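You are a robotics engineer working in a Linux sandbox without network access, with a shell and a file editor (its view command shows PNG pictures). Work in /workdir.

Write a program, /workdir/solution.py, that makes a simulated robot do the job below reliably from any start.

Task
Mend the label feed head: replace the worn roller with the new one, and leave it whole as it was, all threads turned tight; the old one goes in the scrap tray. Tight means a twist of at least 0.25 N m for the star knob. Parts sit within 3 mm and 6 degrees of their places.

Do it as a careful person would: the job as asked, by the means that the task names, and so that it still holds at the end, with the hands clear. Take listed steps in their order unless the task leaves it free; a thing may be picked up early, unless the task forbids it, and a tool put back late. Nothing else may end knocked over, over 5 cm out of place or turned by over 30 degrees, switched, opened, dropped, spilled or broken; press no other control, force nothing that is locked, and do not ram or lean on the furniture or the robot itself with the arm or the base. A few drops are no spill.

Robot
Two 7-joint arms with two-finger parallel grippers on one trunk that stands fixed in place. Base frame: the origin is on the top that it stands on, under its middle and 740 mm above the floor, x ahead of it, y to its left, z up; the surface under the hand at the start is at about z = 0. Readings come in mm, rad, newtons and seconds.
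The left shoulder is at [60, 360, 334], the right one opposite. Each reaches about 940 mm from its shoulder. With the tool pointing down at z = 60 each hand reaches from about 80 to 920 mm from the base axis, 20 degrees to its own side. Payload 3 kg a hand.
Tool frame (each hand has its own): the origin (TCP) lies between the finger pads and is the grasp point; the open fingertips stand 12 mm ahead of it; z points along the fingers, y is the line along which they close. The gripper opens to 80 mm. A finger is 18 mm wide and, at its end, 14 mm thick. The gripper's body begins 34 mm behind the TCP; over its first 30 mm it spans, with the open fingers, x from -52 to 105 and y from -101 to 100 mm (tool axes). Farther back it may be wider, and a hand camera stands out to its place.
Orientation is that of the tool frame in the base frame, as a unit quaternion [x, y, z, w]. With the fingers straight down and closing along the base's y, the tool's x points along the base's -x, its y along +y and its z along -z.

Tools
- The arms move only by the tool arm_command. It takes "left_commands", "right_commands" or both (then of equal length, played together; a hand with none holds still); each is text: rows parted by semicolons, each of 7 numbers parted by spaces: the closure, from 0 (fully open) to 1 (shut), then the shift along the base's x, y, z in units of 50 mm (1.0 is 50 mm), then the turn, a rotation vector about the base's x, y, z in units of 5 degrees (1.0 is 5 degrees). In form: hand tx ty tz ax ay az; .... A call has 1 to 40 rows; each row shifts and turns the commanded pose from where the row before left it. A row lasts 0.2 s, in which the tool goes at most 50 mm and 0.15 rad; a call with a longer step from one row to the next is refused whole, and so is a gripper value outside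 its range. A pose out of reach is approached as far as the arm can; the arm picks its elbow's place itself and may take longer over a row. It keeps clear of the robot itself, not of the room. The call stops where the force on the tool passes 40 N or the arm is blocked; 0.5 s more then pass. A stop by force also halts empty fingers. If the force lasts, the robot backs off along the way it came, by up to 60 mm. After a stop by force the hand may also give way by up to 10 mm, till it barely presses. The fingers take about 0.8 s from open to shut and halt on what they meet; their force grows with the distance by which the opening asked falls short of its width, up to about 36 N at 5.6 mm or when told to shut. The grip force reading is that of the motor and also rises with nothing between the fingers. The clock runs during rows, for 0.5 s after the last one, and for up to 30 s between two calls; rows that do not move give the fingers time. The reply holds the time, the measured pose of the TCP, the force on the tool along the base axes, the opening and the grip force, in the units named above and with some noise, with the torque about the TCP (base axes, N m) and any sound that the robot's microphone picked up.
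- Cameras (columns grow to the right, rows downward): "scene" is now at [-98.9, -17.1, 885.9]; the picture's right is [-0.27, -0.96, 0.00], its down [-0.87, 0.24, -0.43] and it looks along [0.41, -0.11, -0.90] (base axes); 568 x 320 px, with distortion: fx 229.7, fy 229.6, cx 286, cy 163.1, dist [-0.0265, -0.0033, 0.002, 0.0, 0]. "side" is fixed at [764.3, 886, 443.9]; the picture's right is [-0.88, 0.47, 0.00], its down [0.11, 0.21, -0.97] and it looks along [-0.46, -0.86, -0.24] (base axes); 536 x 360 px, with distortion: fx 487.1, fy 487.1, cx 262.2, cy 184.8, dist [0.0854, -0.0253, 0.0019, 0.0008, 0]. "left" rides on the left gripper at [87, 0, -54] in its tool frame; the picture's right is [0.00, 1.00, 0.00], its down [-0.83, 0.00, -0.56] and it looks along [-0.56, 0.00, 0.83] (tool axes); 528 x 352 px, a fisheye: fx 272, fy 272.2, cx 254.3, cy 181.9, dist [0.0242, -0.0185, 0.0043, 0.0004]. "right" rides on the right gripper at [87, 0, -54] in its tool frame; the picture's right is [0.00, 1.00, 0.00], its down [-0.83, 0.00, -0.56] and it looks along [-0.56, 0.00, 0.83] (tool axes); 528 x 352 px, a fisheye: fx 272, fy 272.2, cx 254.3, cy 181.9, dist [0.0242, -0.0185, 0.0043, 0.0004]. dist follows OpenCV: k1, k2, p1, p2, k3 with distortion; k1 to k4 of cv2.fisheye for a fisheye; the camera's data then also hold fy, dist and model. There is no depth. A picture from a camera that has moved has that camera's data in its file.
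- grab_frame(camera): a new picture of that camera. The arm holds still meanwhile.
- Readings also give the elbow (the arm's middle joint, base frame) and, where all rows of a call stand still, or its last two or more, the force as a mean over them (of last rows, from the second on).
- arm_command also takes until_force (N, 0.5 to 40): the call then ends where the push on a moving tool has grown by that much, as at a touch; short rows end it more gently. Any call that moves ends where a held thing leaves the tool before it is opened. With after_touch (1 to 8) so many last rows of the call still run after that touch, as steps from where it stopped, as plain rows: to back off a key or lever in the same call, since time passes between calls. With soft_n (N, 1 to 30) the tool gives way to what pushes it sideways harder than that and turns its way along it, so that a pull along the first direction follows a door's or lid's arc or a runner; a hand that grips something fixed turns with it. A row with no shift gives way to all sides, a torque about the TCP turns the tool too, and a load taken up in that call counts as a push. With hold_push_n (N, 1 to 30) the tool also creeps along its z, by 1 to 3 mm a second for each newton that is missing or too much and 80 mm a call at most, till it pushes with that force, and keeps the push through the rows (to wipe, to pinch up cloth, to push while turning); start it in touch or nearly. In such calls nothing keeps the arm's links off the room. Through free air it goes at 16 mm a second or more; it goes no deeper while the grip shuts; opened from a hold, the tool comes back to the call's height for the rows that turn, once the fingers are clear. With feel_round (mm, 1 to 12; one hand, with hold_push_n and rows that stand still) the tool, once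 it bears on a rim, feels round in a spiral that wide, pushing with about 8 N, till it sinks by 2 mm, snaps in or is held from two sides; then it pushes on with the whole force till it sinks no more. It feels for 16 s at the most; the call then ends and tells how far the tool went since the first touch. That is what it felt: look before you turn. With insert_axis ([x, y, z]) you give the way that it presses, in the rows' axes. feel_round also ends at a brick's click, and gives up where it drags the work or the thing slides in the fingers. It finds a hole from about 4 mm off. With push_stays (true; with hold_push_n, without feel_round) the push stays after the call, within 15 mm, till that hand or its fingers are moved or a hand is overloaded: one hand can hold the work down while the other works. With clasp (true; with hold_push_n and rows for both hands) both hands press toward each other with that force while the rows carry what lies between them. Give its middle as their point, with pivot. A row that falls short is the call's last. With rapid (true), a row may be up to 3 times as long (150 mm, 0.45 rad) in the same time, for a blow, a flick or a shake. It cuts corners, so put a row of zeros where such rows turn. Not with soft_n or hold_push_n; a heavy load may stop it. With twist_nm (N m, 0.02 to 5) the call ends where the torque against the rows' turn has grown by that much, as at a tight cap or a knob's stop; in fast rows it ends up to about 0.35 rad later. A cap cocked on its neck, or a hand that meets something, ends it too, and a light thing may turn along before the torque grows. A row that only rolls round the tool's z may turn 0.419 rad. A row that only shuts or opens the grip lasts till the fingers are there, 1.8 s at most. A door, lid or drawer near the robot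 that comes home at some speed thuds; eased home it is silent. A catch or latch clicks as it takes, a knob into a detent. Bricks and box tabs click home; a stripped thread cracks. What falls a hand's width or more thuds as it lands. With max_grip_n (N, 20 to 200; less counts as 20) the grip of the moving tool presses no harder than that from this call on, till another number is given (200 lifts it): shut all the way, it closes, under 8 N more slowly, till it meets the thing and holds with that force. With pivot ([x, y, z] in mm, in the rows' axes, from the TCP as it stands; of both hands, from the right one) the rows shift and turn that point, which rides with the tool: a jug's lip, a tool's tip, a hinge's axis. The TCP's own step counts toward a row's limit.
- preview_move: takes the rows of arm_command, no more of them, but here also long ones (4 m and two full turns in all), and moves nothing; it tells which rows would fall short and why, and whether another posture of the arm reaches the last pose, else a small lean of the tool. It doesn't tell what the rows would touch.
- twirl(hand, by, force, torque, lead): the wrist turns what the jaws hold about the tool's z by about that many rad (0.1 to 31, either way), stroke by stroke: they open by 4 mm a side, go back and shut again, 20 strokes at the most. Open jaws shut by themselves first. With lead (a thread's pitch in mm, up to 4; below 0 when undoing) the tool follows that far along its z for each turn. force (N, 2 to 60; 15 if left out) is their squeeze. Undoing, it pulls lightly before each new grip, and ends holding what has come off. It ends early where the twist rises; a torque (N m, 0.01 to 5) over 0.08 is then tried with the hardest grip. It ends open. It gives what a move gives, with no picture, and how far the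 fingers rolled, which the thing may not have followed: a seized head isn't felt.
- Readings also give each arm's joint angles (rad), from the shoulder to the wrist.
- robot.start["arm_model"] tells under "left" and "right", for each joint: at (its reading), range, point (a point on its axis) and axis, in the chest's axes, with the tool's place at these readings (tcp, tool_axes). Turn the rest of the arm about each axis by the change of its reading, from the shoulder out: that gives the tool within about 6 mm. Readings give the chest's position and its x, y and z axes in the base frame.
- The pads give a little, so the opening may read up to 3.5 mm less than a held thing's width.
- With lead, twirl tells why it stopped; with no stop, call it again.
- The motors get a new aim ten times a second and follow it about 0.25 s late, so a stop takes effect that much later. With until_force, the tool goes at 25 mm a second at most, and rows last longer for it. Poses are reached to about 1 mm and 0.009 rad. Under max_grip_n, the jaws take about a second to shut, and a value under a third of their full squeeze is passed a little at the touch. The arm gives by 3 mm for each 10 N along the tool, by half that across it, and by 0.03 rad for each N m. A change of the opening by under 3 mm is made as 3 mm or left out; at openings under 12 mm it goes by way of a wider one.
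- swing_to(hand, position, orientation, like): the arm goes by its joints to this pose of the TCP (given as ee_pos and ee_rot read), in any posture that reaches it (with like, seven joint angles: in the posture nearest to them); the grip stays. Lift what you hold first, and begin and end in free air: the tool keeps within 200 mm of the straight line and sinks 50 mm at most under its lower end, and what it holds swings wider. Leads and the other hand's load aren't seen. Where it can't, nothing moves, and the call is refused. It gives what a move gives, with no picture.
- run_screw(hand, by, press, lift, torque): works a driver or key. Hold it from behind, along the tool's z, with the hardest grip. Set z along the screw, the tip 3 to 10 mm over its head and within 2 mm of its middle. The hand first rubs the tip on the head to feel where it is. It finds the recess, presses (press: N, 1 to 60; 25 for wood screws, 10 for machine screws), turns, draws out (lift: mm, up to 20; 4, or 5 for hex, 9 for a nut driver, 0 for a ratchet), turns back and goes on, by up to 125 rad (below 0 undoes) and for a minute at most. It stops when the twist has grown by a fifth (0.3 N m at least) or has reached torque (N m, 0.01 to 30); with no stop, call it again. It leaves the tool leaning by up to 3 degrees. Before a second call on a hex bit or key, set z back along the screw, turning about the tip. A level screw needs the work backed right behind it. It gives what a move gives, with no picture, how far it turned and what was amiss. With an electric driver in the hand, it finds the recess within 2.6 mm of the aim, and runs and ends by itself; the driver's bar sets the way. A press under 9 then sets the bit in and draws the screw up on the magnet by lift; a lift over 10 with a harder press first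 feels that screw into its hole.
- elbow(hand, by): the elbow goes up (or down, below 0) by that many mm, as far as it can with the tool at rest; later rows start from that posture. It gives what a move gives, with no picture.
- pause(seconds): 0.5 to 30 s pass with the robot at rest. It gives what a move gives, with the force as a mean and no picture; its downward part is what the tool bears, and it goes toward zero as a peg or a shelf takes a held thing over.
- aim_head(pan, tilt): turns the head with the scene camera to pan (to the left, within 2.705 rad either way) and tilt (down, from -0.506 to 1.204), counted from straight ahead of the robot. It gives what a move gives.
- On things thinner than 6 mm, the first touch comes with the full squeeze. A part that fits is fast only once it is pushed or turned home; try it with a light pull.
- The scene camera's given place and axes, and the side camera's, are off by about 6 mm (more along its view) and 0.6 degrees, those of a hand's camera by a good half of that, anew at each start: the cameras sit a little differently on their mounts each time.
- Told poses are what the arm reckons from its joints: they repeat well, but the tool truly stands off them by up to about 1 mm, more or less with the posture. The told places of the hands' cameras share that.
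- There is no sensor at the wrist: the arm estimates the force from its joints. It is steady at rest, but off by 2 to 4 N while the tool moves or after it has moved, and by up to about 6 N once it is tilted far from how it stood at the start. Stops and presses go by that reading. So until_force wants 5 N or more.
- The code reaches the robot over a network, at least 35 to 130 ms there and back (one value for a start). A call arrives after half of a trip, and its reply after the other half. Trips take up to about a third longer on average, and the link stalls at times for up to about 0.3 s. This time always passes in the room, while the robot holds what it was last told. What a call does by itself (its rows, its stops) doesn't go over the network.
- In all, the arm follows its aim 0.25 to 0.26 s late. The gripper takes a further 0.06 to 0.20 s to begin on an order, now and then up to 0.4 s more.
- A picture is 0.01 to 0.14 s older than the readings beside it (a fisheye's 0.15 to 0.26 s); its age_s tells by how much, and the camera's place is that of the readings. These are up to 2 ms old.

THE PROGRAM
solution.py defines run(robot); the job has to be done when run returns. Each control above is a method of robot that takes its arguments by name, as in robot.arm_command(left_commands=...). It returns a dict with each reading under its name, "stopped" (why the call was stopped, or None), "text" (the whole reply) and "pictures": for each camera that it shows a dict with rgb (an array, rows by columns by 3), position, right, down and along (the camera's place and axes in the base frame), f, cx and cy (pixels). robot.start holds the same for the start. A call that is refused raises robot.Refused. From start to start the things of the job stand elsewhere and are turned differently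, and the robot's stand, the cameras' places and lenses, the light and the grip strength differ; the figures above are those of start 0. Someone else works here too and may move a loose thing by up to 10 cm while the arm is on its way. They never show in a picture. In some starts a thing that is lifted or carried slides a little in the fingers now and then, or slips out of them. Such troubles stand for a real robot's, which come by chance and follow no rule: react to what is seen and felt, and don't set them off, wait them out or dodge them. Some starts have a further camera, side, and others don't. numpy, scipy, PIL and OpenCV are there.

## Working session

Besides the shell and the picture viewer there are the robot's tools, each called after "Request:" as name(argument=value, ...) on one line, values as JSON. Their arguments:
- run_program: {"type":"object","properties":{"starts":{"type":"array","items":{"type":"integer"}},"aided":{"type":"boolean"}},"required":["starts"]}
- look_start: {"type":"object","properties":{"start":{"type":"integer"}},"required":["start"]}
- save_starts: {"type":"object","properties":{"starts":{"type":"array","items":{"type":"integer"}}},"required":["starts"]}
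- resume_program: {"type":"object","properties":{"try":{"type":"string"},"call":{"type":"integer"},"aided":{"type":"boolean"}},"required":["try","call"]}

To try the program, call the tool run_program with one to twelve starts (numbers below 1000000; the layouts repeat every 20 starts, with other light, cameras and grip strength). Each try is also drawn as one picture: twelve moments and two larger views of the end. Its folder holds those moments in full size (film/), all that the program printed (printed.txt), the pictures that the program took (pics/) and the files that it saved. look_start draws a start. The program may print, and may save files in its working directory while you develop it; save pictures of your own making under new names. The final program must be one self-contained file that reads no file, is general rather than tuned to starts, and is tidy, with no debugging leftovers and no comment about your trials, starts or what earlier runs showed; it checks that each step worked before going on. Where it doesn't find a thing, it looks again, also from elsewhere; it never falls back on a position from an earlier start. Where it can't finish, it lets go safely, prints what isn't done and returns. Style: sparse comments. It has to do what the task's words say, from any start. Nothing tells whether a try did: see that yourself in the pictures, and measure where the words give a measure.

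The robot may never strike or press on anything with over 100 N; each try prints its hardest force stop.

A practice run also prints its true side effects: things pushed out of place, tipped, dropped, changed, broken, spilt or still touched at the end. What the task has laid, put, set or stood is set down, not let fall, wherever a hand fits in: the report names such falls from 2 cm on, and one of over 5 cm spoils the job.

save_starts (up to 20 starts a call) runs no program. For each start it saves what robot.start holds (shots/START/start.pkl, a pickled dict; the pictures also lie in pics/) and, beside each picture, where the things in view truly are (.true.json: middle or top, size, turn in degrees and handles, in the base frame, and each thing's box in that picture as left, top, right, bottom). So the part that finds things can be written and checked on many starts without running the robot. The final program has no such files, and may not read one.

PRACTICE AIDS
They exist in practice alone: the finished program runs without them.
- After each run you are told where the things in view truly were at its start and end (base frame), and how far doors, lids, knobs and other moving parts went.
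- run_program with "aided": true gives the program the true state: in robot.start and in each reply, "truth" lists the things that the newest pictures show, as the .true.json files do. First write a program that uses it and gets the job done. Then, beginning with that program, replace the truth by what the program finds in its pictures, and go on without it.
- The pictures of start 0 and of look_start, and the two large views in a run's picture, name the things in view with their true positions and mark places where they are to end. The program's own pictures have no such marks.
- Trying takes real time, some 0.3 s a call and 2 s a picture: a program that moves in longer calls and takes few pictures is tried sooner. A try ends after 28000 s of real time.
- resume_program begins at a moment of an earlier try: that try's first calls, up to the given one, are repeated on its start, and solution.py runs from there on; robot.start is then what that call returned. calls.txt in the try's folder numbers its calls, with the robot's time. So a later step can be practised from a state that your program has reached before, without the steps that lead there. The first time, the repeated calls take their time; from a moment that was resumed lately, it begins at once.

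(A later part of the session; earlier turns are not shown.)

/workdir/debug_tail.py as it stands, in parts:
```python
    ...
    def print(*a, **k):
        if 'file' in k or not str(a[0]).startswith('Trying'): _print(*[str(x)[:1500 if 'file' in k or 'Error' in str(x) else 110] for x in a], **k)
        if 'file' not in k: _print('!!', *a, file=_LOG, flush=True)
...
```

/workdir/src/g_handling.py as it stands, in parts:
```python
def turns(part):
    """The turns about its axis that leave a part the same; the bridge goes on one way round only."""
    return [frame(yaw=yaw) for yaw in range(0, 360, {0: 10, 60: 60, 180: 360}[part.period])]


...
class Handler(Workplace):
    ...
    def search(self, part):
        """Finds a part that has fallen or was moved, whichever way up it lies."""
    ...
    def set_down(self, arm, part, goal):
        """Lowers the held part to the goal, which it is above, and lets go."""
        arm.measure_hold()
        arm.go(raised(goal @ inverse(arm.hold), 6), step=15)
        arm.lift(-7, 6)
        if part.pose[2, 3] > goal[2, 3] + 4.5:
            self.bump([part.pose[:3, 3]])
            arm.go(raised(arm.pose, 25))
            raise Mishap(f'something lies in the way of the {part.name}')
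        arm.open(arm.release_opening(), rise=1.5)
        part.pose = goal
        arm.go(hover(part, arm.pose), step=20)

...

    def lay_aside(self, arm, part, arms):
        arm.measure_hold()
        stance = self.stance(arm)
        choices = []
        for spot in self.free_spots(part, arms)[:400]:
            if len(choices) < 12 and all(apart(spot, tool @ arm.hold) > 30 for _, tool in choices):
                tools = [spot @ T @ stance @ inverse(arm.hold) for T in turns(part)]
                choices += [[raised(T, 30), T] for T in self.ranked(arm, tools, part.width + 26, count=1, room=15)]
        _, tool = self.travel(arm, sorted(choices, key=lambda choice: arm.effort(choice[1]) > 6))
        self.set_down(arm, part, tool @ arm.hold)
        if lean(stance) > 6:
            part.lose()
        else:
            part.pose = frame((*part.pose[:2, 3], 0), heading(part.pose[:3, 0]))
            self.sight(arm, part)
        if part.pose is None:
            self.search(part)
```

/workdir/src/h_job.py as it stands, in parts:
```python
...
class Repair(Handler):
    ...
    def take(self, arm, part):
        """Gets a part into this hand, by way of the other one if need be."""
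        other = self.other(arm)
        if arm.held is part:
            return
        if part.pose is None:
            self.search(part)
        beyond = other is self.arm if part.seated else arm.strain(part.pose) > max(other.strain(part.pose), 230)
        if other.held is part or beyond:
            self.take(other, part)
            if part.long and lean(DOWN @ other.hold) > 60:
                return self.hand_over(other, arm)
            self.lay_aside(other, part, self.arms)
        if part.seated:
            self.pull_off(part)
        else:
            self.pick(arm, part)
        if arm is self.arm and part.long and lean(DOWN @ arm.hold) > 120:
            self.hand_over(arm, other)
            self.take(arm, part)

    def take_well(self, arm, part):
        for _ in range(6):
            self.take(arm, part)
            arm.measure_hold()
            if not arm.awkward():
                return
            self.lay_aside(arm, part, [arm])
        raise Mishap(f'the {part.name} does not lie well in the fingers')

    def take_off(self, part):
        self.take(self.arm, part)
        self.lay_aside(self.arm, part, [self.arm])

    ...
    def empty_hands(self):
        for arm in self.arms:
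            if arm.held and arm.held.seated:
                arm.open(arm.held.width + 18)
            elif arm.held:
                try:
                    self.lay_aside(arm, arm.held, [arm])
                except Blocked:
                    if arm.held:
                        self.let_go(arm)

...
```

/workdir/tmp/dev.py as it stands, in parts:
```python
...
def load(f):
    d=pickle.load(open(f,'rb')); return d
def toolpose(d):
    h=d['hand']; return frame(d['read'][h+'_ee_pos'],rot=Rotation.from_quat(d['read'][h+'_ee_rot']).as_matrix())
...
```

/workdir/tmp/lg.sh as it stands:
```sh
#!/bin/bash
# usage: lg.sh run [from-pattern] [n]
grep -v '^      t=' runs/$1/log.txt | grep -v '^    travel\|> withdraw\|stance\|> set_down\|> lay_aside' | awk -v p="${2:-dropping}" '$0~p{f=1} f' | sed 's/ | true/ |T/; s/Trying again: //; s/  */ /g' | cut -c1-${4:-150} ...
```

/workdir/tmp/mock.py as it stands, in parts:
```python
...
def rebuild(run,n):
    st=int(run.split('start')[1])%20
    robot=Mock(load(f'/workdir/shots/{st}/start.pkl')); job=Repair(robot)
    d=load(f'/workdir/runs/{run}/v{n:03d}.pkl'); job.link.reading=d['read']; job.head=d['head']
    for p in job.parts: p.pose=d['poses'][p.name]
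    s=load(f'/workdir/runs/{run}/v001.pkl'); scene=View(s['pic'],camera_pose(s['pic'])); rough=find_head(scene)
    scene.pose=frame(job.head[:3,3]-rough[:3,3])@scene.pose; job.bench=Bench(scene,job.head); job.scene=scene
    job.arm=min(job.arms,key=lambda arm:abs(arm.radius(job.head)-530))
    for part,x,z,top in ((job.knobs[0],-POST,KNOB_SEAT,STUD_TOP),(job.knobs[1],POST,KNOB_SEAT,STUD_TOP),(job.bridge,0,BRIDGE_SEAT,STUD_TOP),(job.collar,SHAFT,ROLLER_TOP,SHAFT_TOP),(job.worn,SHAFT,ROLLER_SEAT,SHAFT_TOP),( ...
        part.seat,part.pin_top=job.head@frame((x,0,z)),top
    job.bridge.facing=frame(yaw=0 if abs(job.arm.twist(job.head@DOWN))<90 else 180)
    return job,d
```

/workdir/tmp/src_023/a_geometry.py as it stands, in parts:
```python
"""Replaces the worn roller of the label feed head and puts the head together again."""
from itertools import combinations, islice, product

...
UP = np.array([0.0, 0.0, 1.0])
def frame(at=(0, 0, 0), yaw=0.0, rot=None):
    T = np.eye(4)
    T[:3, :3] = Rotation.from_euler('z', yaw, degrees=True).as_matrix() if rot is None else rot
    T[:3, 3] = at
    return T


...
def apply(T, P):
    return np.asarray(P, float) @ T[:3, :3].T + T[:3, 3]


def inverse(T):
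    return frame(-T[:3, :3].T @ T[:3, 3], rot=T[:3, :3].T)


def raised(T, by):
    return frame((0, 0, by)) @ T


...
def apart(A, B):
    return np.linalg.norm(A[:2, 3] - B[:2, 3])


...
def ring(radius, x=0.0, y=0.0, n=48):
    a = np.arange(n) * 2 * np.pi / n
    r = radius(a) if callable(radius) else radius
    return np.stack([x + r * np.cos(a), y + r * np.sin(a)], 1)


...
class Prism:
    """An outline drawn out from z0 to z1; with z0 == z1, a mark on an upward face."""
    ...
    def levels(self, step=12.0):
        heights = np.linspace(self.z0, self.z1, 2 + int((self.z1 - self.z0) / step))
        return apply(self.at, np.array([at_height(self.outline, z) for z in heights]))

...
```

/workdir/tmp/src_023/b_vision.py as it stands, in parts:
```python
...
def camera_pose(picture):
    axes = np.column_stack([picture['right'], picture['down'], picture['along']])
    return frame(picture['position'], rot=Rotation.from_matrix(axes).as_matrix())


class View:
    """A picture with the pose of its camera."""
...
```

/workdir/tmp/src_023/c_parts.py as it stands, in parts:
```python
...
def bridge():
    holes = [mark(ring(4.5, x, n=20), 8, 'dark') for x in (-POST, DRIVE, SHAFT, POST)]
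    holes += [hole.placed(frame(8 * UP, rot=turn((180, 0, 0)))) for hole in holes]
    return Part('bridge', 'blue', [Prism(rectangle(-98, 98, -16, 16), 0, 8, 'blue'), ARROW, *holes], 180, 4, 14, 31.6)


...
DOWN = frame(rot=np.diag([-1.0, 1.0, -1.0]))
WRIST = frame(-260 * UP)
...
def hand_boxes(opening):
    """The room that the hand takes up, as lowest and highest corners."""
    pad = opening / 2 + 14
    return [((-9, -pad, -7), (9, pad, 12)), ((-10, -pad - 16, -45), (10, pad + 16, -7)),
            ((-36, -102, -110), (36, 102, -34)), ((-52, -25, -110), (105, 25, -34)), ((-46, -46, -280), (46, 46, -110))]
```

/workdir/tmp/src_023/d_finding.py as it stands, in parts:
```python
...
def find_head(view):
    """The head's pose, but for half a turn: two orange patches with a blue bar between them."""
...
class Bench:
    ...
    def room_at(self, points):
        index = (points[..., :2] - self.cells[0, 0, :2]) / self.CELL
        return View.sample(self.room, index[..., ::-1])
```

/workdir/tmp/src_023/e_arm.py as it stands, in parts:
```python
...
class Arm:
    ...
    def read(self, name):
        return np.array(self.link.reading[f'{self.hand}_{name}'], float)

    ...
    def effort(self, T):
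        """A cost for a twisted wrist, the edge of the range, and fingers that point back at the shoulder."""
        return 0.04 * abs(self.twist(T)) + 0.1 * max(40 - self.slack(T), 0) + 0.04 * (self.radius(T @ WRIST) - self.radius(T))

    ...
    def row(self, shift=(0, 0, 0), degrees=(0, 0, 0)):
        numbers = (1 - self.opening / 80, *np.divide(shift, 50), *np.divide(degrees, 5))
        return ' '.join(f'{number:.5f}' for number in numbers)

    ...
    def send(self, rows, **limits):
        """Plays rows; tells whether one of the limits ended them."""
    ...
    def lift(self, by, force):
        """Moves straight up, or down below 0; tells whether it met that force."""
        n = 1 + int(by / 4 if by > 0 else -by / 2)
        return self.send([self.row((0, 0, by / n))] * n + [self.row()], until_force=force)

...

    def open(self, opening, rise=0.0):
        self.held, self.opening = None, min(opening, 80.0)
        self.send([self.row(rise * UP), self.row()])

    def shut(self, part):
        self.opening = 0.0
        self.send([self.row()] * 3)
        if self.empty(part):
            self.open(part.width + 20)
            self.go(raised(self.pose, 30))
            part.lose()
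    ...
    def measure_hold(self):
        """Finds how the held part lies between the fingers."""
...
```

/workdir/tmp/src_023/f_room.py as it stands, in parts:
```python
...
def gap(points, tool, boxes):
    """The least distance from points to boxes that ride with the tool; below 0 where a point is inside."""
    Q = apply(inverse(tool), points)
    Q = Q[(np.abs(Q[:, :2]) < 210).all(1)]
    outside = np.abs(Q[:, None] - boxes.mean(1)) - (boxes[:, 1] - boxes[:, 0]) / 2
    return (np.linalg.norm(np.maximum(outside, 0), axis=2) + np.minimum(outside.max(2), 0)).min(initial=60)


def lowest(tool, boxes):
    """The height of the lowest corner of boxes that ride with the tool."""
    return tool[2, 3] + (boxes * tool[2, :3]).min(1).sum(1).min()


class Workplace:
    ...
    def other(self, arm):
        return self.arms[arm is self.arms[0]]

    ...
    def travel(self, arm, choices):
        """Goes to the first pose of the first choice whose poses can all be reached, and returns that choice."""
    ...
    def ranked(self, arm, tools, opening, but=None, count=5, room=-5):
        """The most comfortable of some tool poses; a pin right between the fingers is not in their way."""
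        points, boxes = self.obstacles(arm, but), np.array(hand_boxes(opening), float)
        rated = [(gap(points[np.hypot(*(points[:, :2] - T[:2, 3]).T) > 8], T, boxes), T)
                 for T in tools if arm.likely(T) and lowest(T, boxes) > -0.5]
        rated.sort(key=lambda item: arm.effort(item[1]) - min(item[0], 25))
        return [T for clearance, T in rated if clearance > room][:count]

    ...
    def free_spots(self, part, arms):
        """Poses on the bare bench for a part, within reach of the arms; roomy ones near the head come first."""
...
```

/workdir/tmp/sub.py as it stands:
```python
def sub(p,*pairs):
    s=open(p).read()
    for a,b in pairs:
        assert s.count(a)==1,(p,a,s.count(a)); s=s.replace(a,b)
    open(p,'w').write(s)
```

Request:
run_program(starts=[183,185,187,192,198,181,190,196,193,197,189,182], aided=true)

```text
start 183: the program ran to its end; ended at 1357 s after 723 calls; force stops 0; side effects: none; picture: runs/024_start183/film.png
truly, at the start (base frame, mm): drive roller middle [255.0, -130.0, 63.0], turned -90.0 degrees; new roller middle [217.0, 48.0, 28.0], turned -165.0 degrees; blue bridge middle [255.0, -150.0, 102.0], turned -90.0 degrees; star knob middle [255.0, -72.0, 117.0], turned -90.0 degrees; star knob middle [255.0, -228.0, 117.0], turned -90.0 degrees; worn roller middle [255.0, -167.0, 57.0], turned -90.0 degrees; scrap tray top [300.0, -420.0, 4.0], turned -90.0 degrees; leaflet middle [582.0, -150.0, 133.0], turned -98.0 degrees; scrap tray middle [300.0, -420.0, 19.0], turned -90.0 degrees; parts rest middle [370.0, 120.0, 8.0], turned -90.0 degrees
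truly, at the end (base frame, mm): drive roller middle [255.0, -130.0, 63.0], turned -90.0 degrees; new roller middle [255.0, -166.0, 57.0], turned -165.0 degrees; blue bridge middle [255.0, -150.0, 102.0], turned -90.0 degrees; star knob middle [255.0, -72.0, 117.0], turned 109.0 degrees; star knob middle [255.0, -228.0, 117.0], turned 117.0 degrees; worn roller middle [322.0, -460.0, 32.0], turned -159.0 degrees; scrap tray top [300.0, -420.0, 4.0], turned -90.0 degrees
The feed head is mended.
robot time 1357.3 real 1974 pictures 101

start 185: the program ran to its end; ended at 1000 s after 540 calls; force stops 0; side effects: none; picture: runs/024_start185/film.png
truly, at the start (base frame, mm): drive roller middle [305.0, -180.0, 63.0], turned -90.0 degrees; new roller middle [177.0, 28.0, 28.0], turned -85.0 degrees; blue bridge middle [305.0, -200.0, 102.0], turned -90.0 degrees; star knob middle [305.0, -122.0, 117.0], turned -90.0 degrees; star knob middle [305.0, -278.0, 117.0], turned -90.0 degrees; worn roller middle [305.0, -217.0, 57.0], turned -90.0 degrees; scrap tray top [350.0, -470.0, 4.0], turned -90.0 degrees; leaflet middle [641.0, -165.0, 133.0], turned -91.0 degrees; scrap tray middle [350.0, -470.0, 19.0], turned -90.0 degrees; parts rest middle [420.0, 70.0, 8.0], turned -90.0 degrees
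truly, at the end (base frame, mm): drive roller middle [305.0, -180.0, 63.0], turned -90.0 degrees; new roller middle [305.0, -216.0, 57.0], turned 81.0 degrees; blue bridge middle [305.0, -200.0, 102.0], turned -90.0 degrees; star knob middle [305.0, -122.0, 117.0], turned 114.0 degrees; star knob middle [305.0, -278.0, 117.0], turned 52.0 degrees; worn roller middle [344.0, -489.0, 32.0], turned -140.0 degrees; scrap tray top [350.0, -470.0, 4.0], turned -90.0 degrees
The feed head is mended.
robot time 1000.3 real 1405 pictures 69

start 187: the program ran to its end; ended at 1414 s after 804 calls; force stops 1, the hardest at 40 N; side effects: bearing bridge on the floor; picture: runs/024_start187/film.png
truly, at the start (base frame, mm): drive roller middle [305.0, 70.0, 63.0], turned -90.0 degrees; new roller middle [213.0, 274.0, 28.0], turned 16.0 degrees; blue bridge middle [305.0, 50.0, 102.0], turned -90.0 degrees; star knob middle [305.0, 128.0, 117.0], turned -90.0 degrees; star knob middle [305.0, -28.0, 117.0], turned -90.0 degrees; worn roller middle [305.0, 33.0, 57.0], turned -90.0 degrees; scrap tray top [350.0, -220.0, 4.0], turned -90.0 degrees; leaflet middle [552.0, -77.0, 133.0], turned -92.0 degrees; parts rest middle [420.0, 320.0, 8.0], turned -90.0 degrees; scrap tray middle [350.0, -220.0, 19.0], turned -90.0 degrees
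truly, at the end (base frame, mm): drive roller middle [305.0, 70.0, 63.0], turned -90.0 degrees; new roller middle [305.0, 33.0, 57.0], turned 16.0 degrees; brass collar middle [305.0, 33.0, 91.0], turned -94.0 degrees; blue bridge middle [-234.0, -753.0, -736.0], turned 167.0 degrees; star knob middle [320.0, 260.0, 12.0], turned 90.0 degrees; star knob middle [400.0, -401.0, 12.0], turned 150.0 degrees; worn roller middle [351.0, -236.0, 32.0], turned 140.0 degrees; scrap tray top [350.0, -220.0, 4.0], turned -90.0 degrees
Stopped, as it went wrong too often. Not done: put on the bridge; tighten the first star knob; tighten the sec
robot time 1414.5 real 2110 pictures 148

start 192: the program ran to its end; ended at 997 s after 533 calls; force stops 1, the hardest at 40 N; side effects: none; picture: runs/024_start192/film.png
truly, at the start (base frame, mm): drive roller middle [305.0, 70.0, 63.0], turned -90.0 degrees; new roller middle [157.0, 209.0, 28.0], turned 47.0 degrees; brass collar middle [305.0, 33.0, 91.0], turned -90.0 degrees; blue bridge middle [305.0, 50.0, 102.0], turned -90.0 degrees; star knob middle [305.0, 128.0, 117.0], turned -90.0 degrees; star knob middle [305.0, -28.0, 117.0], turned -90.0 degrees; worn roller middle [305.0, 33.0, 57.0], turned -90.0 degrees; scrap tray top [350.0, -220.0, 4.0], turned -90.0 degrees; leaflet middle [631.0, -18.0, 133.0], turned -91.0 degrees; scrap tray middle [350.0, -220.0, 19.0], turned -90.0 degrees; parts rest middle [420.0, 320.0, 8.0], turned -90.0 degrees
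truly, at the end (base frame, mm): drive roller middle [305.0, 70.0, 63.0], turned -90.0 degrees; new roller middle [305.0, 33.0, 57.0], turned 56.0 degrees; brass collar middle [305.0, 34.0, 91.0], turned -102.0 degrees; blue bridge middle [305.0, 50.0, 102.0], turned -90.0 degrees; star knob middle [305.0, 128.0, 117.0], turned 116.0 degrees; star knob middle [305.0, -28.0, 117.0], turned 116.0 degrees; worn roller middle [349.0, -222.0, 32.0], turned -151.0 degrees; scrap tray top [350.0, -220.0, 4.0], turned -90.0 degrees
The feed head is mended.
robot time 996.7 real 1409 pictures 59

start 198: the program ran to its end; ended at 1326 s after 694 calls; force stops 0; side effects: none; picture: runs/024_start198/film.png
truly, at the start (base frame, mm): drive roller middle [255.0, 120.0, 63.0], turned -90.0 degrees; new roller middle [56.0, 233.0, 28.0], turned -44.0 degrees; blue bridge middle [255.0, 100.0, 102.0], turned -90.0 degrees; star knob middle [255.0, 178.0, 117.0], turned -90.0 degrees; star knob middle [255.0, 22.0, 117.0], turned -90.0 degrees; worn roller middle [255.0, 83.0, 57.0], turned -90.0 degrees; scrap tray top [300.0, -170.0, 4.0], turned -90.0 degrees; leaflet middle [593.0, 89.0, 133.0], turned -89.0 degrees; parts rest middle [370.0, 370.0, 8.0], turned -90.0 degrees; scrap tray middle [300.0, -170.0, 19.0], turned -90.0 degrees
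truly, at the end (base frame, mm): drive roller middle [255.0, 121.0, 63.0], turned -90.0 degrees; new roller middle [255.0, 84.0, 57.0], turned 74.0 degrees; brass collar middle [255.0, 83.0, 91.0], turned -92.0 degrees; blue bridge middle [255.0, 100.0, 102.0], turned -90.0 degrees; star knob middle [255.0, 178.0, 117.0], turned 119.0 degrees; star knob middle [255.0, 22.0, 117.0], turned -5.0 degrees; worn roller middle [320.0, -171.0, 32.0], turned -137.0 degrees; scrap tray top [300.0, -170.0, 4.0], turned -90.0 degrees
The feed head is mended.
robot time 1325.7 real 2087 pictures 88

start 181: the program ran to its end; ended at 1052 s after 534 calls; force stops 0; side effects: none; picture: runs/024_start181/film.png
truly, at the start (base frame, mm): drive roller middle [255.0, -180.0, 63.0], turned -90.0 degrees; new roller middle [218.0, -14.0, 28.0], turned 167.0 degrees; brass collar middle [255.0, -217.0, 91.0], turned -90.0 degrees; blue bridge middle [255.0, -200.0, 102.0], turned -90.0 degrees; star knob middle [255.0, -122.0, 117.0], turned -90.0 degrees; star knob middle [255.0, -278.0, 117.0], turned -90.0 degrees; worn roller middle [255.0, -217.0, 57.0], turned -90.0 degrees; scrap tray top [300.0, -470.0, 4.0], turned -90.0 degrees; leaflet middle [568.0, -270.0, 133.0], turned -101.0 degrees; scrap tray middle [300.0, -470.0, 19.0], turned -90.0 degrees; parts rest middle [370.0, 70.0, 8.0], turned -90.0 degrees
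truly, at the end (base frame, mm): drive roller middle [255.0, -180.0, 63.0], turned -90.0 degrees; new roller middle [255.0, -216.0, 57.0], turned -155.0 degrees; brass collar middle [255.0, -216.0, 91.0], turned -99.0 degrees; blue bridge middle [255.0, -200.0, 102.0], turned -90.0 degrees; star knob middle [255.0, -122.0, 117.0], turned 117.0 degrees; star knob middle [255.0, -278.0, 117.0], turned 111.0 degrees; worn roller middle [325.0, -489.0, 32.0], turned 30.0 degrees; scrap tray top [300.0, -470.0, 4.0], turned -90.0 degrees
The feed head is mended.
robot time 1051.5 real 1445 pictures 67

start 190: the program ran to its end; ended at 889 s after 465 calls; force stops 0; side effects: none; picture: runs/024_start190/film.png
truly, at the start (base frame, mm): drive roller middle [255.0, 120.0, 63.0], turned -90.0 degrees; new roller middle [112.0, 202.0, 28.0], turned 79.0 degrees; brass collar middle [255.0, 83.0, 91.0], turned -90.0 degrees; blue bridge middle [255.0, 100.0, 102.0], turned -90.0 degrees; star knob middle [255.0, 178.0, 117.0], turned -90.0 degrees; star knob middle [255.0, 22.0, 117.0], turned -90.0 degrees; worn roller middle [255.0, 83.0, 57.0], turned -90.0 degrees; scrap tray top [300.0, -170.0, 4.0], turned -90.0 degrees; leaflet middle [553.0, 219.0, 133.0], turned -85.0 degrees; parts rest middle [370.0, 370.0, 8.0], turned -90.0 degrees; scrap tray middle [300.0, -170.0, 19.0], turned -90.0 degrees
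truly, at the end (base frame, mm): drive roller middle [255.0, 120.0, 63.0], turned -90.0 degrees; new roller middle [255.0, 83.0, 57.0], turned 69.0 degrees; brass collar middle [255.0, 83.0, 91.0], turned 133.0 degrees; blue bridge middle [255.0, 100.0, 102.0], turned -90.0 degrees; star knob middle [255.0, 178.0, 117.0], turned 110.0 degrees; star knob middle [255.0, 22.0, 117.0], turned -3.0 degrees; worn roller middle [321.0, -170.0, 32.0], turned -140.0 degrees; scrap tray top [300.0, -170.0, 4.0], turned -90.0 degrees
The feed head is mended.
robot time 889.2 real 1241 pictures 54

start 196: the program ran to its end; ended at 1097 s after 568 calls; force stops 0; side effects: none; picture: runs/024_start196/film.png
truly, at the start (base frame, mm): drive roller middle [305.0, -130.0, 63.0], turned -90.0 degrees; new roller middle [173.0, 24.0, 28.0], turned -84.0 degrees; brass collar middle [305.0, -167.0, 91.0], turned -90.0 degrees; blue bridge middle [305.0, -150.0, 102.0], turned -90.0 degrees; star knob middle [305.0, -72.0, 117.0], turned -90.0 degrees; star knob middle [305.0, -228.0, 117.0], turned -90.0 degrees; worn roller middle [305.0, -167.0, 57.0], turned -90.0 degrees; scrap tray top [350.0, -420.0, 4.0], turned -90.0 degrees; leaflet middle [620.0, -81.0, 133.0], turned -80.0 degrees; scrap tray middle [350.0, -420.0, 19.0], turned -90.0 degrees; parts rest middle [420.0, 120.0, 8.0], turned -90.0 degrees
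truly, at the end (base frame, mm): drive roller middle [305.0, -130.0, 63.0], turned -90.0 degrees; new roller middle [305.0, -166.0, 57.0], turned -24.0 degrees; brass collar middle [305.0, -166.0, 91.0], turned -88.0 degrees; blue bridge middle [305.0, -150.0, 102.0], turned -90.0 degrees; star knob middle [305.0, -72.0, 117.0], turned 45.0 degrees; star knob middle [305.0, -228.0, 117.0], turned 177.0 degrees; worn roller middle [349.0, -441.0, 32.0], turned -176.0 degrees; scrap tray top [350.0, -420.0, 4.0], turned -90.0 degrees
The feed head is mended.
robot time 1097.3 real 1455 pictures 72

start 193: the program ran to its end; ended at 1094 s after 516 calls; force stops 2, the hardest at 40 N; side effects: none; picture: runs/024_start193/film.png
truly, at the start (base frame, mm): drive roller middle [255.0, 120.0, 63.0], turned -90.0 degrees; new roller middle [150.0, 161.0, 28.0], turned -85.0 degrees; brass collar middle [255.0, 83.0, 91.0], turned -90.0 degrees; blue bridge middle [255.0, 100.0, 102.0], turned -90.0 degrees; star knob middle [255.0, 178.0, 117.0], turned -90.0 degrees; star knob middle [255.0, 22.0, 117.0], turned -90.0 degrees; worn roller middle [255.0, 83.0, 57.0], turned -90.0 degrees; scrap tray top [300.0, -170.0, 4.0], turned -90.0 degrees; leaflet middle [521.0, -31.0, 133.0], turned -100.0 degrees; parts rest middle [370.0, 370.0, 8.0], turned -90.0 degrees
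truly, at the end (base frame, mm): drive roller middle [255.0, 120.0, 63.0], turned -90.0 degrees; new roller middle [255.0, 84.0, 57.0], turned 15.0 degrees; brass collar middle [255.0, 84.0, 91.0], turned -19.0 degrees; blue bridge middle [255.0, 100.0, 102.0], turned -90.0 degrees; star knob middle [255.0, 178.0, 117.0], turned -131.0 degrees; star knob middle [255.0, 22.0, 117.0], turned 112.0 degrees; worn roller middle [299.0, -164.0, 32.0], turned 169.0 degrees
The feed head is mended.
robot time 1093.8 real 1826 pictures 67

start 197: the program ran to its end; ended at 1401 s after 722 calls; force stops 0; side effects: none; picture: runs/024_start197/film.png
truly, at the start (base frame, mm): drive roller middle [255.0, 120.0, 63.0], turned -90.0 degrees; new roller middle [164.0, 186.0, 28.0], turned -100.0 degrees; blue bridge middle [255.0, 100.0, 102.0], turned -90.0 degrees; star knob middle [255.0, 178.0, 117.0], turned -90.0 degrees; star knob middle [255.0, 22.0, 117.0], turned -90.0 degrees; worn roller middle [255.0, 83.0, 57.0], turned -90.0 degrees; scrap tray top [300.0, -170.0, 4.0], turned -90.0 degrees; parts rest middle [370.0, 370.0, 8.0], turned -90.0 degrees; leaflet middle [606.0, 112.0, 133.0], turned -90.0 degrees; scrap tray middle [300.0, -170.0, 19.0], turned -90.0 degrees
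truly, at the end (base frame, mm): drive roller middle [255.0, 120.0, 63.0], turned -90.0 degrees; new roller middle [255.0, 83.0, 57.0], turned 0.0 degrees; blue bridge middle [255.0, 100.0, 102.0], turned -90.0 degrees; star knob middle [255.0, 178.0, 117.0], turned 178.0 degrees; star knob middle [255.0, 22.0, 117.0], turned 117.0 degrees; worn roller middle [320.0, -170.0, 32.0], turned -141.0 degrees; scrap tray top [300.0, -170.0, 4.0], turned -90.0 degrees
The feed head is mended.
robot time 1400.7 real 2087 pictures 104

start 189: the program ran to its end; ended at 1048 s after 546 calls; force stops 0; side effects: none; picture: runs/024_start189/film.png
truly, at the start (base frame, mm): drive roller middle [255.0, 120.0, 63.0], turned -90.0 degrees; new roller middle [405.0, 200.0, 28.0], turned 91.0 degrees; blue bridge middle [255.0, 100.0, 102.0], turned -90.0 degrees; star knob middle [255.0, 178.0, 117.0], turned -90.0 degrees; star knob middle [255.0, 22.0, 117.0], turned -90.0 degrees; worn roller middle [255.0, 83.0, 57.0], turned -90.0 degrees; scrap tray top [300.0, -170.0, 4.0], turned -90.0 degrees; leaflet middle [561.0, 98.0, 133.0], turned -93.0 degrees; parts rest middle [370.0, 370.0, 8.0], turned -90.0 degrees; narrow label roll middle [620.0, -470.0, 25.0], turned -90.0 degrees
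truly, at the end (base frame, mm): drive roller middle [255.0, 120.0, 63.0], turned -90.0 degrees; new roller middle [255.0, 84.0, 57.0], turned -159.0 degrees; blue bridge middle [255.0, 100.0, 102.0], turned -90.0 degrees; star knob middle [255.0, 178.0, 117.0], turned 112.0 degrees; star knob middle [255.0, 22.0, 117.0], turned 118.0 degrees; worn roller middle [318.0, -171.0, 32.0], turned -140.0 degrees; scrap tray top [300.0, -170.0, 4.0], turned -90.0 degrees
The feed head is mended.
robot time 1048.4 real 1548 pictures 63

start 182: the program ran to its end; ended at 1061 s after 570 calls; force stops 0; side effects: none; picture: runs/024_start182/film.png
truly, at the start (base frame, mm): drive roller middle [255.0, -180.0, 63.0], turned -90.0 degrees; new roller middle [83.0, -100.0, 28.0], turned 92.0 degrees; brass collar middle [255.0, -217.0, 91.0], turned -90.0 degrees; blue bridge middle [255.0, -200.0, 102.0], turned -90.0 degrees; star knob middle [255.0, -122.0, 117.0], turned -90.0 degrees; star knob middle [255.0, -278.0, 117.0], turned -90.0 degrees; worn roller middle [255.0, -217.0, 57.0], turned -90.0 degrees; scrap tray top [300.0, -470.0, 4.0], turned -90.0 degrees; leaflet middle [554.0, -216.0, 133.0], turned -82.0 degrees; scrap tray middle [300.0, -470.0, 19.0], turned -90.0 degrees; parts rest middle [370.0, 70.0, 8.0], turned -90.0 degrees
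truly, at the end (base frame, mm): drive roller middle [255.0, -180.0, 63.0], turned -90.0 degrees; new roller middle [255.0, -216.0, 57.0], turned -149.0 degrees; brass collar middle [255.0, -217.0, 91.0], turned -91.0 degrees; blue bridge middle [255.0, -200.0, 102.0], turned -90.0 degrees; star knob middle [255.0, -122.0, 117.0], turned 3.0 degrees; star knob middle [255.0, -278.0, 117.0], turned 109.0 degrees; worn roller middle [320.0, -515.0, 32.0], turned 30.0 degrees; scrap tray top [300.0, -470.0, 4.0], turned -90.0 degrees
The feed head is mended.
robot time 1060.9 real 1517 pictures 63
```

```bash
cd /workdir && grep '^!!' runs/024_start187/log.txt | cut -c1-140 | uniq -c | head; n=$(grep -n 'bridge slipped' runs/024_start187/log.txt | tail -1 | cut -d: -f1); sed -n "$((n-22)),$((n+2))p" runs/024_start187/log.txt | sed 's/  */ /g' | cut -c1-200; for s in 187 192 193; do echo == $s; grep -B4 -A1 'passed its limit at' runs/024_start$s/log.txt | grep -v '^!!' | sed 's/  */ /g' | cut -c1-170; done
```

```text
      1 !! plan {}
      1 !! pretending
      2 !! Trying again: something lies in the way of the collar.
      1 !! Trying again: the right arm was held up: stopped in row 3 (right hand): the force on the tool passed its limit at 40 N (the readings are 
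      1 !! Trying again: the bridge is not where it was.
      7 !! Trying again: the bridge is not in sight.
      1 !! Stopped, as it went wrong too often. Not done: put on the bridge; tighten the first star knob; tighten the second star knob; check the he
      1 !! robot time 1414.5 real 2110 pictures 148
== 187
 travel right v069 -> [ 160.4 -108.6 36. ] yaw [89.6 -0. 0. ] twist -24
 sight right bridge v070 True [160.8 -20.4 -0.1] y-90.4 l0.0 | true [161.0, -20.0, 4.0] y-90.0 l0 err [-0.2 -0.4 -0.1] q [0.99, 0.16, 0.99, 0.75, 0.19, 0.82]
 t=848.7 arm_c r n=3 p=[160.1, -108.8, 27.9] w=41.8 F=[-1.8, -0.7, 0.3] Mz=-0.06 
 t=850.5 arm_c r n=6 {'until_force': 10} p=[159.8, -108.3, 14.1] w=41.8 F=[-0.7, 0.8, 1.2] Mz=0.09 
 t=852.6 arm_c r n=3 p=[159.7, -108.5, 14.1] w=31.7 F=[-2.3, 0.5, 2.7] Mz=-0.03 ['stopped in row 3 : passed its limit at 40 N (the readings are from after the stop)']
 > withdraw t=852.6
== 192
 > set_down right bridge t=283.1
 measure_hold v015 None hold [0.2 0.2 0.6] y-179.8 l0.4 at [ 499.4 -380.2 30.5] y-149.6 l0.3 | true [498.0, -382.0, 34.0] y-150.0 l0 err [1.4 1.8 0.5] q [0.87]
 t=284.6 arm_c r n=4 p=[499.1, -380.6, 19.5] w=31.5 F=[0.6, 0.4, -0.2] Mz=-0.07 
 t=286.1 arm_c r n=5 {'until_force': 6} p=[499.9, -380.5, 14.1] w=31.5 F=[1.3, 0.2, 0.5] Mz=-0.05 
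 t=287.0 arm_c r n=2 p=[499.7, -380.8, 13.5] w=44.5 F=[1.3, -1.1, 0.7] Mz=-0.05 ['stopped in row 2 : passed its limit at 40 N (the readings are from after the stop)']
 > withdraw t=287.0
== 193
 t=578.6 arm_c r n=18 p=[507.0, -401.3, 58.4] w=21.4 F=[-3.0, -5.5, 1.9] Mz=-0.42 
 travel right v041 -> [ 506.9 -402.8 56.1] yaw [-22.5 20.6 49.9] twist -62
 > set_down right collar t=578.6
 measure_hold v042 None hold [ -7. -0. -10.] y-90.9 l90.5 at [ 503.5 -399.9 46.9] y-49.6 l37.0 | true [500.0, -398.0, 52.0] y-94.0 l37 err [ 0.1 -0.5 -0.3] q [0.95]
 t=579.9 arm_c r n=4 p=[508.6, -402.0, 48.8] w=21.4 F=[0.1, -4.2, -0.1] Mz=-0.24 ['stopped in row 3 : passed its limit at 40 N (the readings are from after the stop)']
 t=581.0 pause l n=1 {'seconds': 0.5} p=[61.0, 850.3, 419.8] w=80.0 F=[1.7, -0.2, 1.8] Mz=0.14 
 > put_back collar t=581.0
--
 t=613.1 arm_c r n=6 p=[507.0, -402.8, 56.5] w=21.4 F=[1.7, -3.9, 0.9] Mz=-0.25 
 travel right v044 -> [ 507. -402.9 57.1] yaw [-22.8 21.3 50.7] twist -62
 > set_down right collar t=613.1
 measure_hold v045 None hold [-7. -0. -9.9] y-90.0 l90.1 at [ 503.2 -401.2 45.1] y-49.4 l34.9 | true [500.0, -399.0, 51.0] y-94.0 l35 err [-0. -0.9 -1. ] q [1.0]
 t=614.6 arm_c r n=4 p=[508.4, -403.4, 40.7] w=21.4 F=[-0.5, -2.7, 0.7] Mz=-0.13 ['stopped in row 4 : passed its limit at 40 N (the readings are from after the stop)']
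 t=615.7 pause l n=1 {'seconds': 0.5} p=[60.9, 850.4, 419.8] w=80.0 F=[-0.8, -0.4, 3.5] Mz=0.11 
 > withdraw t=615.7sed: invalid option -- '2'
Usage: sed [OPTION]... {script-only-if-no-other-script} [input-file]...

  -n, --quiet, --silent
                 suppress automatic printing of pattern space
      --debug
                 annotate program execution
  -e script, --expression=script
                 add the script to the commands to be executed
  -f script-file, --file=script-file
                 add the contents of script-file to the commands to be executed
  --follow-symlinks
                 follow symlinks when processing in place
  -i[SUFFIX], --in-place[=SUFFIX]
                 edit files in place (makes backup if SUFFIX supplied)
  -l N, --line-length=N
                 specify the desired line-wrap length for the 'l' command
  --posix
                 disable all GNU extensions.
  -E, -r, --regexp-extended
                 use extended regular expressions in the script
                 (for portability use POSIX -E).
  -s, --separate
                 consider files as separate rather than as a single,
                 continuous long stream.
      --sandbox
                 operate in sandbox mode (disable e/r/w commands).
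  -u, --unbuffered
                 load minimal amounts of data from the input files and flush
                 the output buffers more often
  -z, --null-data
                 separate lines by NUL characters
      --help     display this help and exit
      --version  output version information and exit

If no -e, --expression, -f, or --file option is given, then the first
non-option argument is taken as the sed script to interpret.  All
remaining arguments are names of input files; if no input files are
specified, then the standard input is read.

GNU sed home page: <https://www.gnu.org/software/sed/>.
General help using GNU software: <https://www.gnu.org/gethelp/>.
```

```bash
cd /workdir && f=runs/024_start187/log.txt; n=$(grep -n 'held up' $f | tail -1 | cut -d: -f1); sed -n "$((n-1)),$((n+8))p" $f | sed 's/  */ /g' | cut -c1-170; echo; tmp/lg.sh 024_start187 'pretending' 200 170 | grep -v 'preview fails' | awk '/held up/{exit} {print}' | grep -i 'bridge\|^!!\|hand_over' | tail -24; echo; grep -B8 'something lies' $f | sed 's/  */ /g' | cut -c1-170 | head -10
```

```text
 t=852.6 arm_c r n=3 p=[159.7, -108.5, 14.1] w=31.7 F=[-2.3, 0.5, 2.7] Mz=-0.03 ['stopped in row 3 : passed its limit at 40 N (the readings are from after the stop)']
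!! Trying again: the right arm was held up: stopped in row 3 (right hand): the force on the tool passed its limit at 40 N (the readings are from after the stop); the comm
 > withdraw t=852.6
 t=858.3 arm_c r n=21 p=[463.3, -213.9, 420.2] w=31.7 F=[-0.6, 0.4, -0.6] Mz=-0.04 
 travel right v070 -> [ 464.1 -212.9 420. ] yaw [65. 0. 0.] twist 0
 t=860.6 swing r n=1 p=[528.7, -499.7, 420.5] w=31.7 F=[0.6, -0.1, -2.1] Mz=-0.01 
 t=863.2 swing r n=1 p=[353.2, -752.9, 420.5] w=31.7 F=[0.9, 1.3, 0.6] Mz=0.02 
 t=864.9 swing r n=1 p=[59.4, -849.5, 419.6] w=31.7 F=[-0.5, -0.3, 0.2] Mz=0.01 
 > put_back bridge t=864.9
 > put_on bridge t=864.9

 > hand_over left right t=361.1
 sight right bridge v022 True [159.6 -20.9 -0. ] y-89.6 l0.0 |T [159.0, -21.0, 4.0] y-90.0 l180 err [ 0.6 0.1 -0. ] q [0.88, 0.88, 0.11, 0.7, 0.75, 0.75]
!! something lies in the way of the collar.
!! something lies in the way of the collar.
 > put_back bridge t=660.0
 > put_on bridge t=660.0
 > search bridge t=660.0
 locate bridge v048 near [159.5 -30.9 -2.6] -> [159.4 -20.4 8.1] y-89.7 l179.3 |T [159.0, -21.0, 4.0] y-90.0 l180 err [0.4 0.6 0.1] q (0.76, 1.0, 15)
 > pick right bridge t=680.5
 sight right bridge v049 True [159.6 -21.5 8.3] y-89.7 l179.3 |T [159.0, -21.0, 4.0] y-90.0 l180 err [ 0.6 -0.5 0.3] q [1.0, 1.0, 1.0, 0.77, 0.76, 0.8]
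 > hand_over right left t=698.3
 > hand_over left right t=734.2
 sight right bridge v054 True [159.9 -20.8 -0. ] y-90.2 l0.0 |T [159.0, -21.0, 4.0] y-90.0 l0 err [ 0.9 0.2 -0. ] q [0.99, 0.16, 0.17, 0.71, 0.14, 0.71]
 > pick right bridge t=778.3
 sight right bridge v055 True [159.8 -20.8 -0. ] y-90.1 l0.0 |T [159.0, -21.0, 4.0] y-90.0 l0 err [ 0.8 0.2 -0. ] q [1.0, 0.19, 1.0, 0.75, 0.19, 0.84]
 sight right bridge v059 True [160.5 -20.7 -0. ] y-90.2 l0.0 |T [160.0, -20.0, 4.0] y-90.0 l0 err [ 0.5 -0.7 -0. ] q [1.0, 0.19, 0.21, 0.76, 0.34, 0.82]
 > pick right bridge t=799.5
 sight right bridge v060 True [160.4 -20.4 -0.1] y-90.2 l0.0 |T [160.0, -20.0, 4.0] y-90.0 l0 err [ 0.4 -0.4 -0.1] q [0.99, 0.61, 0.99, 0.75, 0.15, 0.83]
 sight right bridge v064 True [159.8 -20.7 -0. ] y-89.8 l0.0 |T [160.0, -20.0, 4.0] y-90.0 l0 err [-0.2 -0.7 -0. ] q [1.0, 0.39, 1.0, 0.77, 0.17, 0.77]
 > pick right bridge t=820.5
 sight right bridge v065 True [160.1 -20.5 -0.1] y-89.8 l0.0 |T [160.0, -20.0, 4.0] y-90.0 l0 err [ 0.1 -0.5 -0.1] q [1.0, 0.21, 1.0, 0.77, 0.09, 0.82]
 sight right bridge v069 True [161. -20.6 -0. ] y-90.4 l0.0 |T [161.0, -20.0, 4.0] y-90.0 l0 err [ 0. -0.6 -0. ] q [0.99, 0.15, 0.99, 0.74, 0.38, 0.74]
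 > pick right bridge t=840.9
 sight right bridge v070 True [160.8 -20.4 -0.1] y-90.4 l0.0 |T [161.0, -20.0, 4.0] y-90.0 l0 err [-0.2 -0.4 -0.1] q [0.99, 0.16, 0.99, 0.75, 0.19, 0.82]

 t=431.9 arm_c r n=20 p=[158.8, 59.8, 43.8] w=22.7 F=[0.2, 1.0, 0.9] Mz=-0.1 
 travel right v023 -> [159.7 60. 44.4] yaw [170. 0. 0.] twist 48
 > set_down right collar t=431.9
 measure_hold v024 None hold [-0.2 0.1 -0.4] y170.0 l0.4 at [159.1 59.7 29.4] y-20.1 l0.4 | true [159.0, 60.0, 36.0] y-20.0 l0 err [ 0.1 -0.3 -0.6] q [0.93]
 t=433.4 arm_c r n=4 p=[160.2, 59.8, 21.7] w=22.7 F=[-0.4, 0.4, 2.8] Mz=-0.18 
 t=434.5 arm_c r n=5 {'until_force': 6} p=[160.2, 59.6, 21.7] w=22.7 F=[0.4, -0.5, 1.5] Mz=-0.09 ['stopped in row 3 : changed by as much as was asked']
 t=435.6 pause l n=1 {'seconds': 0.5} p=[60.3, 850.4, 420.1] w=60.5 F=[-0.2, -0.6, -0.5] Mz=0.0 
 t=436.9 arm_c r n=4 p=[160.2, 60.1, 46.5] w=22.7 F=[0.6, -0.1, -0.2] Mz=-0.05 
!! Trying again: something lies in the way of the collar.
--
```

```bash
cd /workdir && cat > tmp/c5.py <<'E'
exec(open('/workdir/tmp/mock.py').read())
job,d=rebuild('024_start193',42); T=toolpose(d); T=raised(T,-10)
B=np.array(hand_boxes(22),float)
roll=Prism(ring(45,620,-470),0,50).levels().reshape(-1,3)
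print('gap to label roll',gap(roll,T,B),'lowest',lowest(T,B),'wrist',(T@WRIST)[:3,3], 'room',job.bench.room_at(apply(T,[[(0,0,0),(0,0,-60),(0,0,-130),(0,0,-180)]])))
print([t for t in d['truth'] if 'label' in t['name'] or 'leaf' in t['name']])
E
python tmp/c5.py | cut -c1-400
```

```text
gap to label roll -2.3594022822455827 lowest 26.732193819412547 wrist [ 700.8 -479.6  203. ] room [[57.5 10.   0.   0. ]]
[{'name': 'narrow label roll', 'centre': [622.0, -471.0, 24.0], 'size': [120.0, 117.0, 50.0], 'yaw': -90.0, 'tilt': 1, 'foot_top_z': [-2.0, 50.0]}, {'name': 'leaflet', 'centre': [523.0, -31.0, 133.0], 'size': [420.0, 193.0, 265.0], 'yaw': -101.0, 'tilt': 0, 'foot_top_z': [0.0, 265.0]}]
```

```bash
cd /workdir && cat > tmp/e1.py <<'E'
exec(open('tmp/sub.py').read())
sub('src/c_parts.py', ("180, 4, 14, 31.6)", "180, 4, 14.8, 31.6)"))
sub('src/e_arm.py',
("""    def open(self, opening, rise=0.0):
        self.held, self.opening = None, min(opening, 80.0)
        self.send([self.row(rise * UP), self.row()])

    def shut(self, part):
        self.opening = 0.0
        self.send([self.row()] * 3)
""", """    def open(self, opening, rise=0.0):
        \"\"\"Moves the fingers; if their tips catch on something, it goes on a little higher.\"\"\"
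        self.held, self.opening = None, min(opening, 80.0)
        for rise in (rise, 1.0, 1.0):
            with suppress(Blocked):
                return self.send([self.row(rise * UP)] + [self.row()] * (1 if opening else 2))

    def shut(self, part):
        self.open(0.0)
"""))
sub('src/a_geometry.py', ("from itertools", "from contextlib import suppress\nfrom itertools"))
sub('src/g_handling.py',
("""        arm.lift(-7, 6)
""", """        arm.lift(-6.5, 6)
"""),
("""    def lay_aside(self, arm, part, arms):
        arm.measure_hold()
        stance = self.stance(arm)
        choices = []
        for spot in self.free_spots(part, arms)[:400]:
            if len(choices) < 12 and all(apart(spot, tool @ arm.hold) > 30 for _, tool in choices):
                tools = [spot @ T @ stance @ inverse(arm.hold) for T in turns(part)]
                choices += [[raised(T, 30), T] for T in self.ranked(arm, tools, part.width + 26, count=1, room=15)]
        _, tool = self.travel(arm, sorted(choices, key=lambda choice: arm.effort(choice[1]) > 6))
""", """    def aside_poses(self, arm, taker, stance):
        \"\"\"Tool poses for leaving the held part where the taker has room for the usual grip; the easy ones come first.\"\"\"
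        part, tools = arm.held, []
        usual = part.facing @ frame(part.grip * UP) @ DOWN
        for spot in self.free_spots(part, (arm, taker))[:400]:
            if len(tools) < 12 and all(apart(spot, tool @ arm.hold) > 30 for tool in tools):
                poses = [spot @ T for T in turns(part)]
                if self.ranked(taker, [pose @ usual for pose in poses], part.width + 26, part, room=12):
                    tools += self.ranked(arm, [pose @ stance @ inverse(arm.hold) for pose in poses], part.width + 26, count=1, room=15)
        return sorted(tools, key=lambda T: arm.effort(T) > 6 or self.bench.room_at(apply(T, [[-130 * UP]])).item() < 25)

    def lay_aside(self, arm, taker):
        part = arm.held
        arm.measure_hold()
        stance = self.stance(arm)
        _, tool = self.travel(arm, [[raised(T, 30), T] for T in self.aside_poses(arm, taker, stance)])
"""))
sub('src/h_job.py',
("self.lay_aside(other, part, self.arms)", "self.lay_aside(other, arm)"),
("""            self.lay_aside(arm, part, [arm])
""", """            self.lay_aside(arm, arm)
"""),
("self.lay_aside(self.arm, part, [self.arm])", "self.lay_aside(self.arm, self.arm)"),
("self.lay_aside(arm, arm.held, [arm])", "self.lay_aside(arm, arm)"))
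E
python tmp/e1.py && python build.py && cat > tmp/m7.py <<'E'
exec(open('/workdir/tmp/mock.py').read())
import re,time
from multiprocessing import Pool
cases=[]
for log in sorted(glob.glob('runs/02[34]_*/log.txt')):
    L=[l for l in open(log) if not l.startswith('      t=')]
    for i,l in enumerate(L):
        m=re.match(r'  > lay_aside (\w+) (.*?) +t=',l)
        if m:
            n=int(re.search(r'v(\d+)',L[i+1])[1]); t=next((x for x in L[i:i+60] if x.startswith('    travel')),'')
            nxt=next((x for x in L[i:] if x.startswith('  > pick')),'')
            cases.append((log.split('/')[1],n,m[1],m[2],t,nxt))
def one(c):
    run,n,h,name,t,nxt=c
    job,d=rebuild(run,n); arm=job.arms[h=='right']; part=next(p for p in job.parts if p.name==name)
    arm.held,arm.hold,arm.opening=part,d['hold'],0
    taker=job.other(arm) if name in nxt and h not in nxt else arm
    t0=time.time(); tools=job.aside_poses(arm,taker,job.stance(arm))
    old=np.array(re.search(r'\[(.*?)\]',t)[1].split(),float) if t else np.zeros(3)
    if len(tools)<8 or np.linalg.norm(tools[0][:2,3]-old[:2])>8: return f'{run[9:]} v{n} {name} {h[0]}{taker.hand[0]} n={len(tools)} new {tools[0][:2,3].round() if tools else None} old {old[:2].round()} {time.time()-t0:.1f}s'
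with Pool(4) as p: R=p.map(one,cases)
print(len(R)); print('\n'.join(r for r in R if r))
E
python tmp/m7.py
```

```text
1607 linesmultiprocessing.pool.RemoteTraceback: 
"""
Traceback (most recent call last):
  File "/workdir/tmp/m7.py", line 15, in one
    job,d=rebuild(run,n); arm=job.arms[h=='right']; part=next(p for p in job.parts if p.name==name)
          ~~~~~~~^^^^^^^
  File "<string>", line 13, in rebuild
TypeError: 'NoneType' object is not subscriptable
"""

The above exception was the direct cause of the following exception:

Traceback (most recent call last):
  File "/workdir/tmp/m7.py", line 21, in <module>
    with Pool(4) as p: R=p.map(one,cases)
                         ~~~~~^^^^^^^^^^^
TypeError: 'NoneType' object is not subscriptable
```

```bash
cd /workdir && python - <<'E'
exec(open('tmp/sub.py').read())
sub('tmp/mock.py',("""    s=load(f'/workdir/runs/{run}/v001.pkl'); scene=View(s['pic'],camera_pose(s['pic'])); rough=find_head(scene)
""","""    for k in (1,2,3):
        s=load(f'/workdir/runs/{run}/v00{k}.pkl'); scene=View(s['pic'],camera_pose(s['pic'])); rough=find_head(scene)
        if rough is not None: break
        print('no head in',run,k)
"""))
E
python tmp/m7.py | uniq
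```

```text
no head in 024_start187 1
156
162 v17 collar ll n=12 new [ 380. -100.] old [379. -80.] 21.1s
176 v7 first star knob ll n=12 new [300.  80.] old [ 460. -200.] 5.1s
176 v21 bridge ll n=12 new [400. 300.] old [379. 198.] 1.3s
181 v44 new roller ll n=12 new [600.  62.] old [459. -18.] 14.5s
182 v25 worn roller lr n=12 new [ 400. -220.] old [ 380. -240.] 18.6s
183 v63 first star knob ll n=12 new [304. 120.] old [ 422. -157.] 5.6s
183 v71 first star knob ll n=12 new [280. 135.] old [480. 155.] 5.6s
185 v14 bridge ll n=12 new [380. 239.] old [339.   1.] 0.9s
185 v44 new roller ll n=12 new [537. 143.] old [420. -56.] 14.2s
187 v20 bridge rr n=12 new [ 444. -492.] old [160. -84.] 1.3s
187 v25 collar rr n=12 new [160.  60.] old [180. -60.] 11.3s
187 v27 collar rr n=12 new [160.  60.] old [ 500. -400.] 12.3s
187 v36 new roller rr n=12 new [182. -61.] old [438. 180.] 14.4s
187 v52 bridge rr n=12 new [ 427. -502.] old [ 160. -105.] 2.9s
187 v57 bridge rr n=12 new [ 423. -504.] old [ 160. -108.] 2.7s
187 v62 bridge rr n=12 new [ 424. -504.] old [ 160. -108.] 1.8s
187 v67 bridge rr n=12 new [ 423. -504.] old [ 160. -109.] 1.9s
193 v7 first star knob rr n=12 new [400. 220.] old [280. 184.] 2.8s
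193 v41 collar rr n=1 new [ 507. -403.] old [ 507. -403.] 78.2s
193 v44 collar rr n=1 new [ 507. -403.] old [ 507. -403.] 63.0s
193 v46 collar rr n=1 new [ 507. -403.] old [ 507. -403.] 59.9s
196 v7 first star knob ll n=12 new [ 440. -180.] old [301.  80.] 2.8s
196 v11 second star knob ll n=12 new [ 440. -180.] old [ 460. -220.] 2.0s
196 v20 worn roller lr n=12 new [440. -40.] old [ 352. -121.] 16.8s
196 v64 second star knob rl n=12 new [301.  78.] old [ 456. -160.] 5.9s
197 v13 first star knob rr n=12 new [378. 161.] old [384. 144.] 15.5s
197 v19 first star knob rr n=12 new [ 539. -240.] old [ 499. -200.] 16.4s
197 v40 bridge rr n=12 new [ 326. -402.] old [ 440. -305.] 2.2s
197 v52 new roller rr n=12 new [437. 237.] old [417. 197.] 15.6s
197 v68 bridge rr n=12 new [ 327. -402.] old [ 440. -305.] 3.6s
197 v94 second star knob rr n=12 new [ 540. -240.] old [ 500. -200.] 15.4s
198 v14 bridge rr n=12 new [ 460. -300.] old [281.  47.] 2.1s
198 v34 new roller rl n=11 new [437. -79.] old [342.  22.] 43.2s
198 v43 new roller lr n=0 new None old [122. -45.] 39.0s
198 v71 second star knob rr n=12 new [ 460. -223.] old [450.  75.] 5.7s
198 v78 second star knob rr n=12 new [ 539. -279.] old [ 472. -235.] 6.0s
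```

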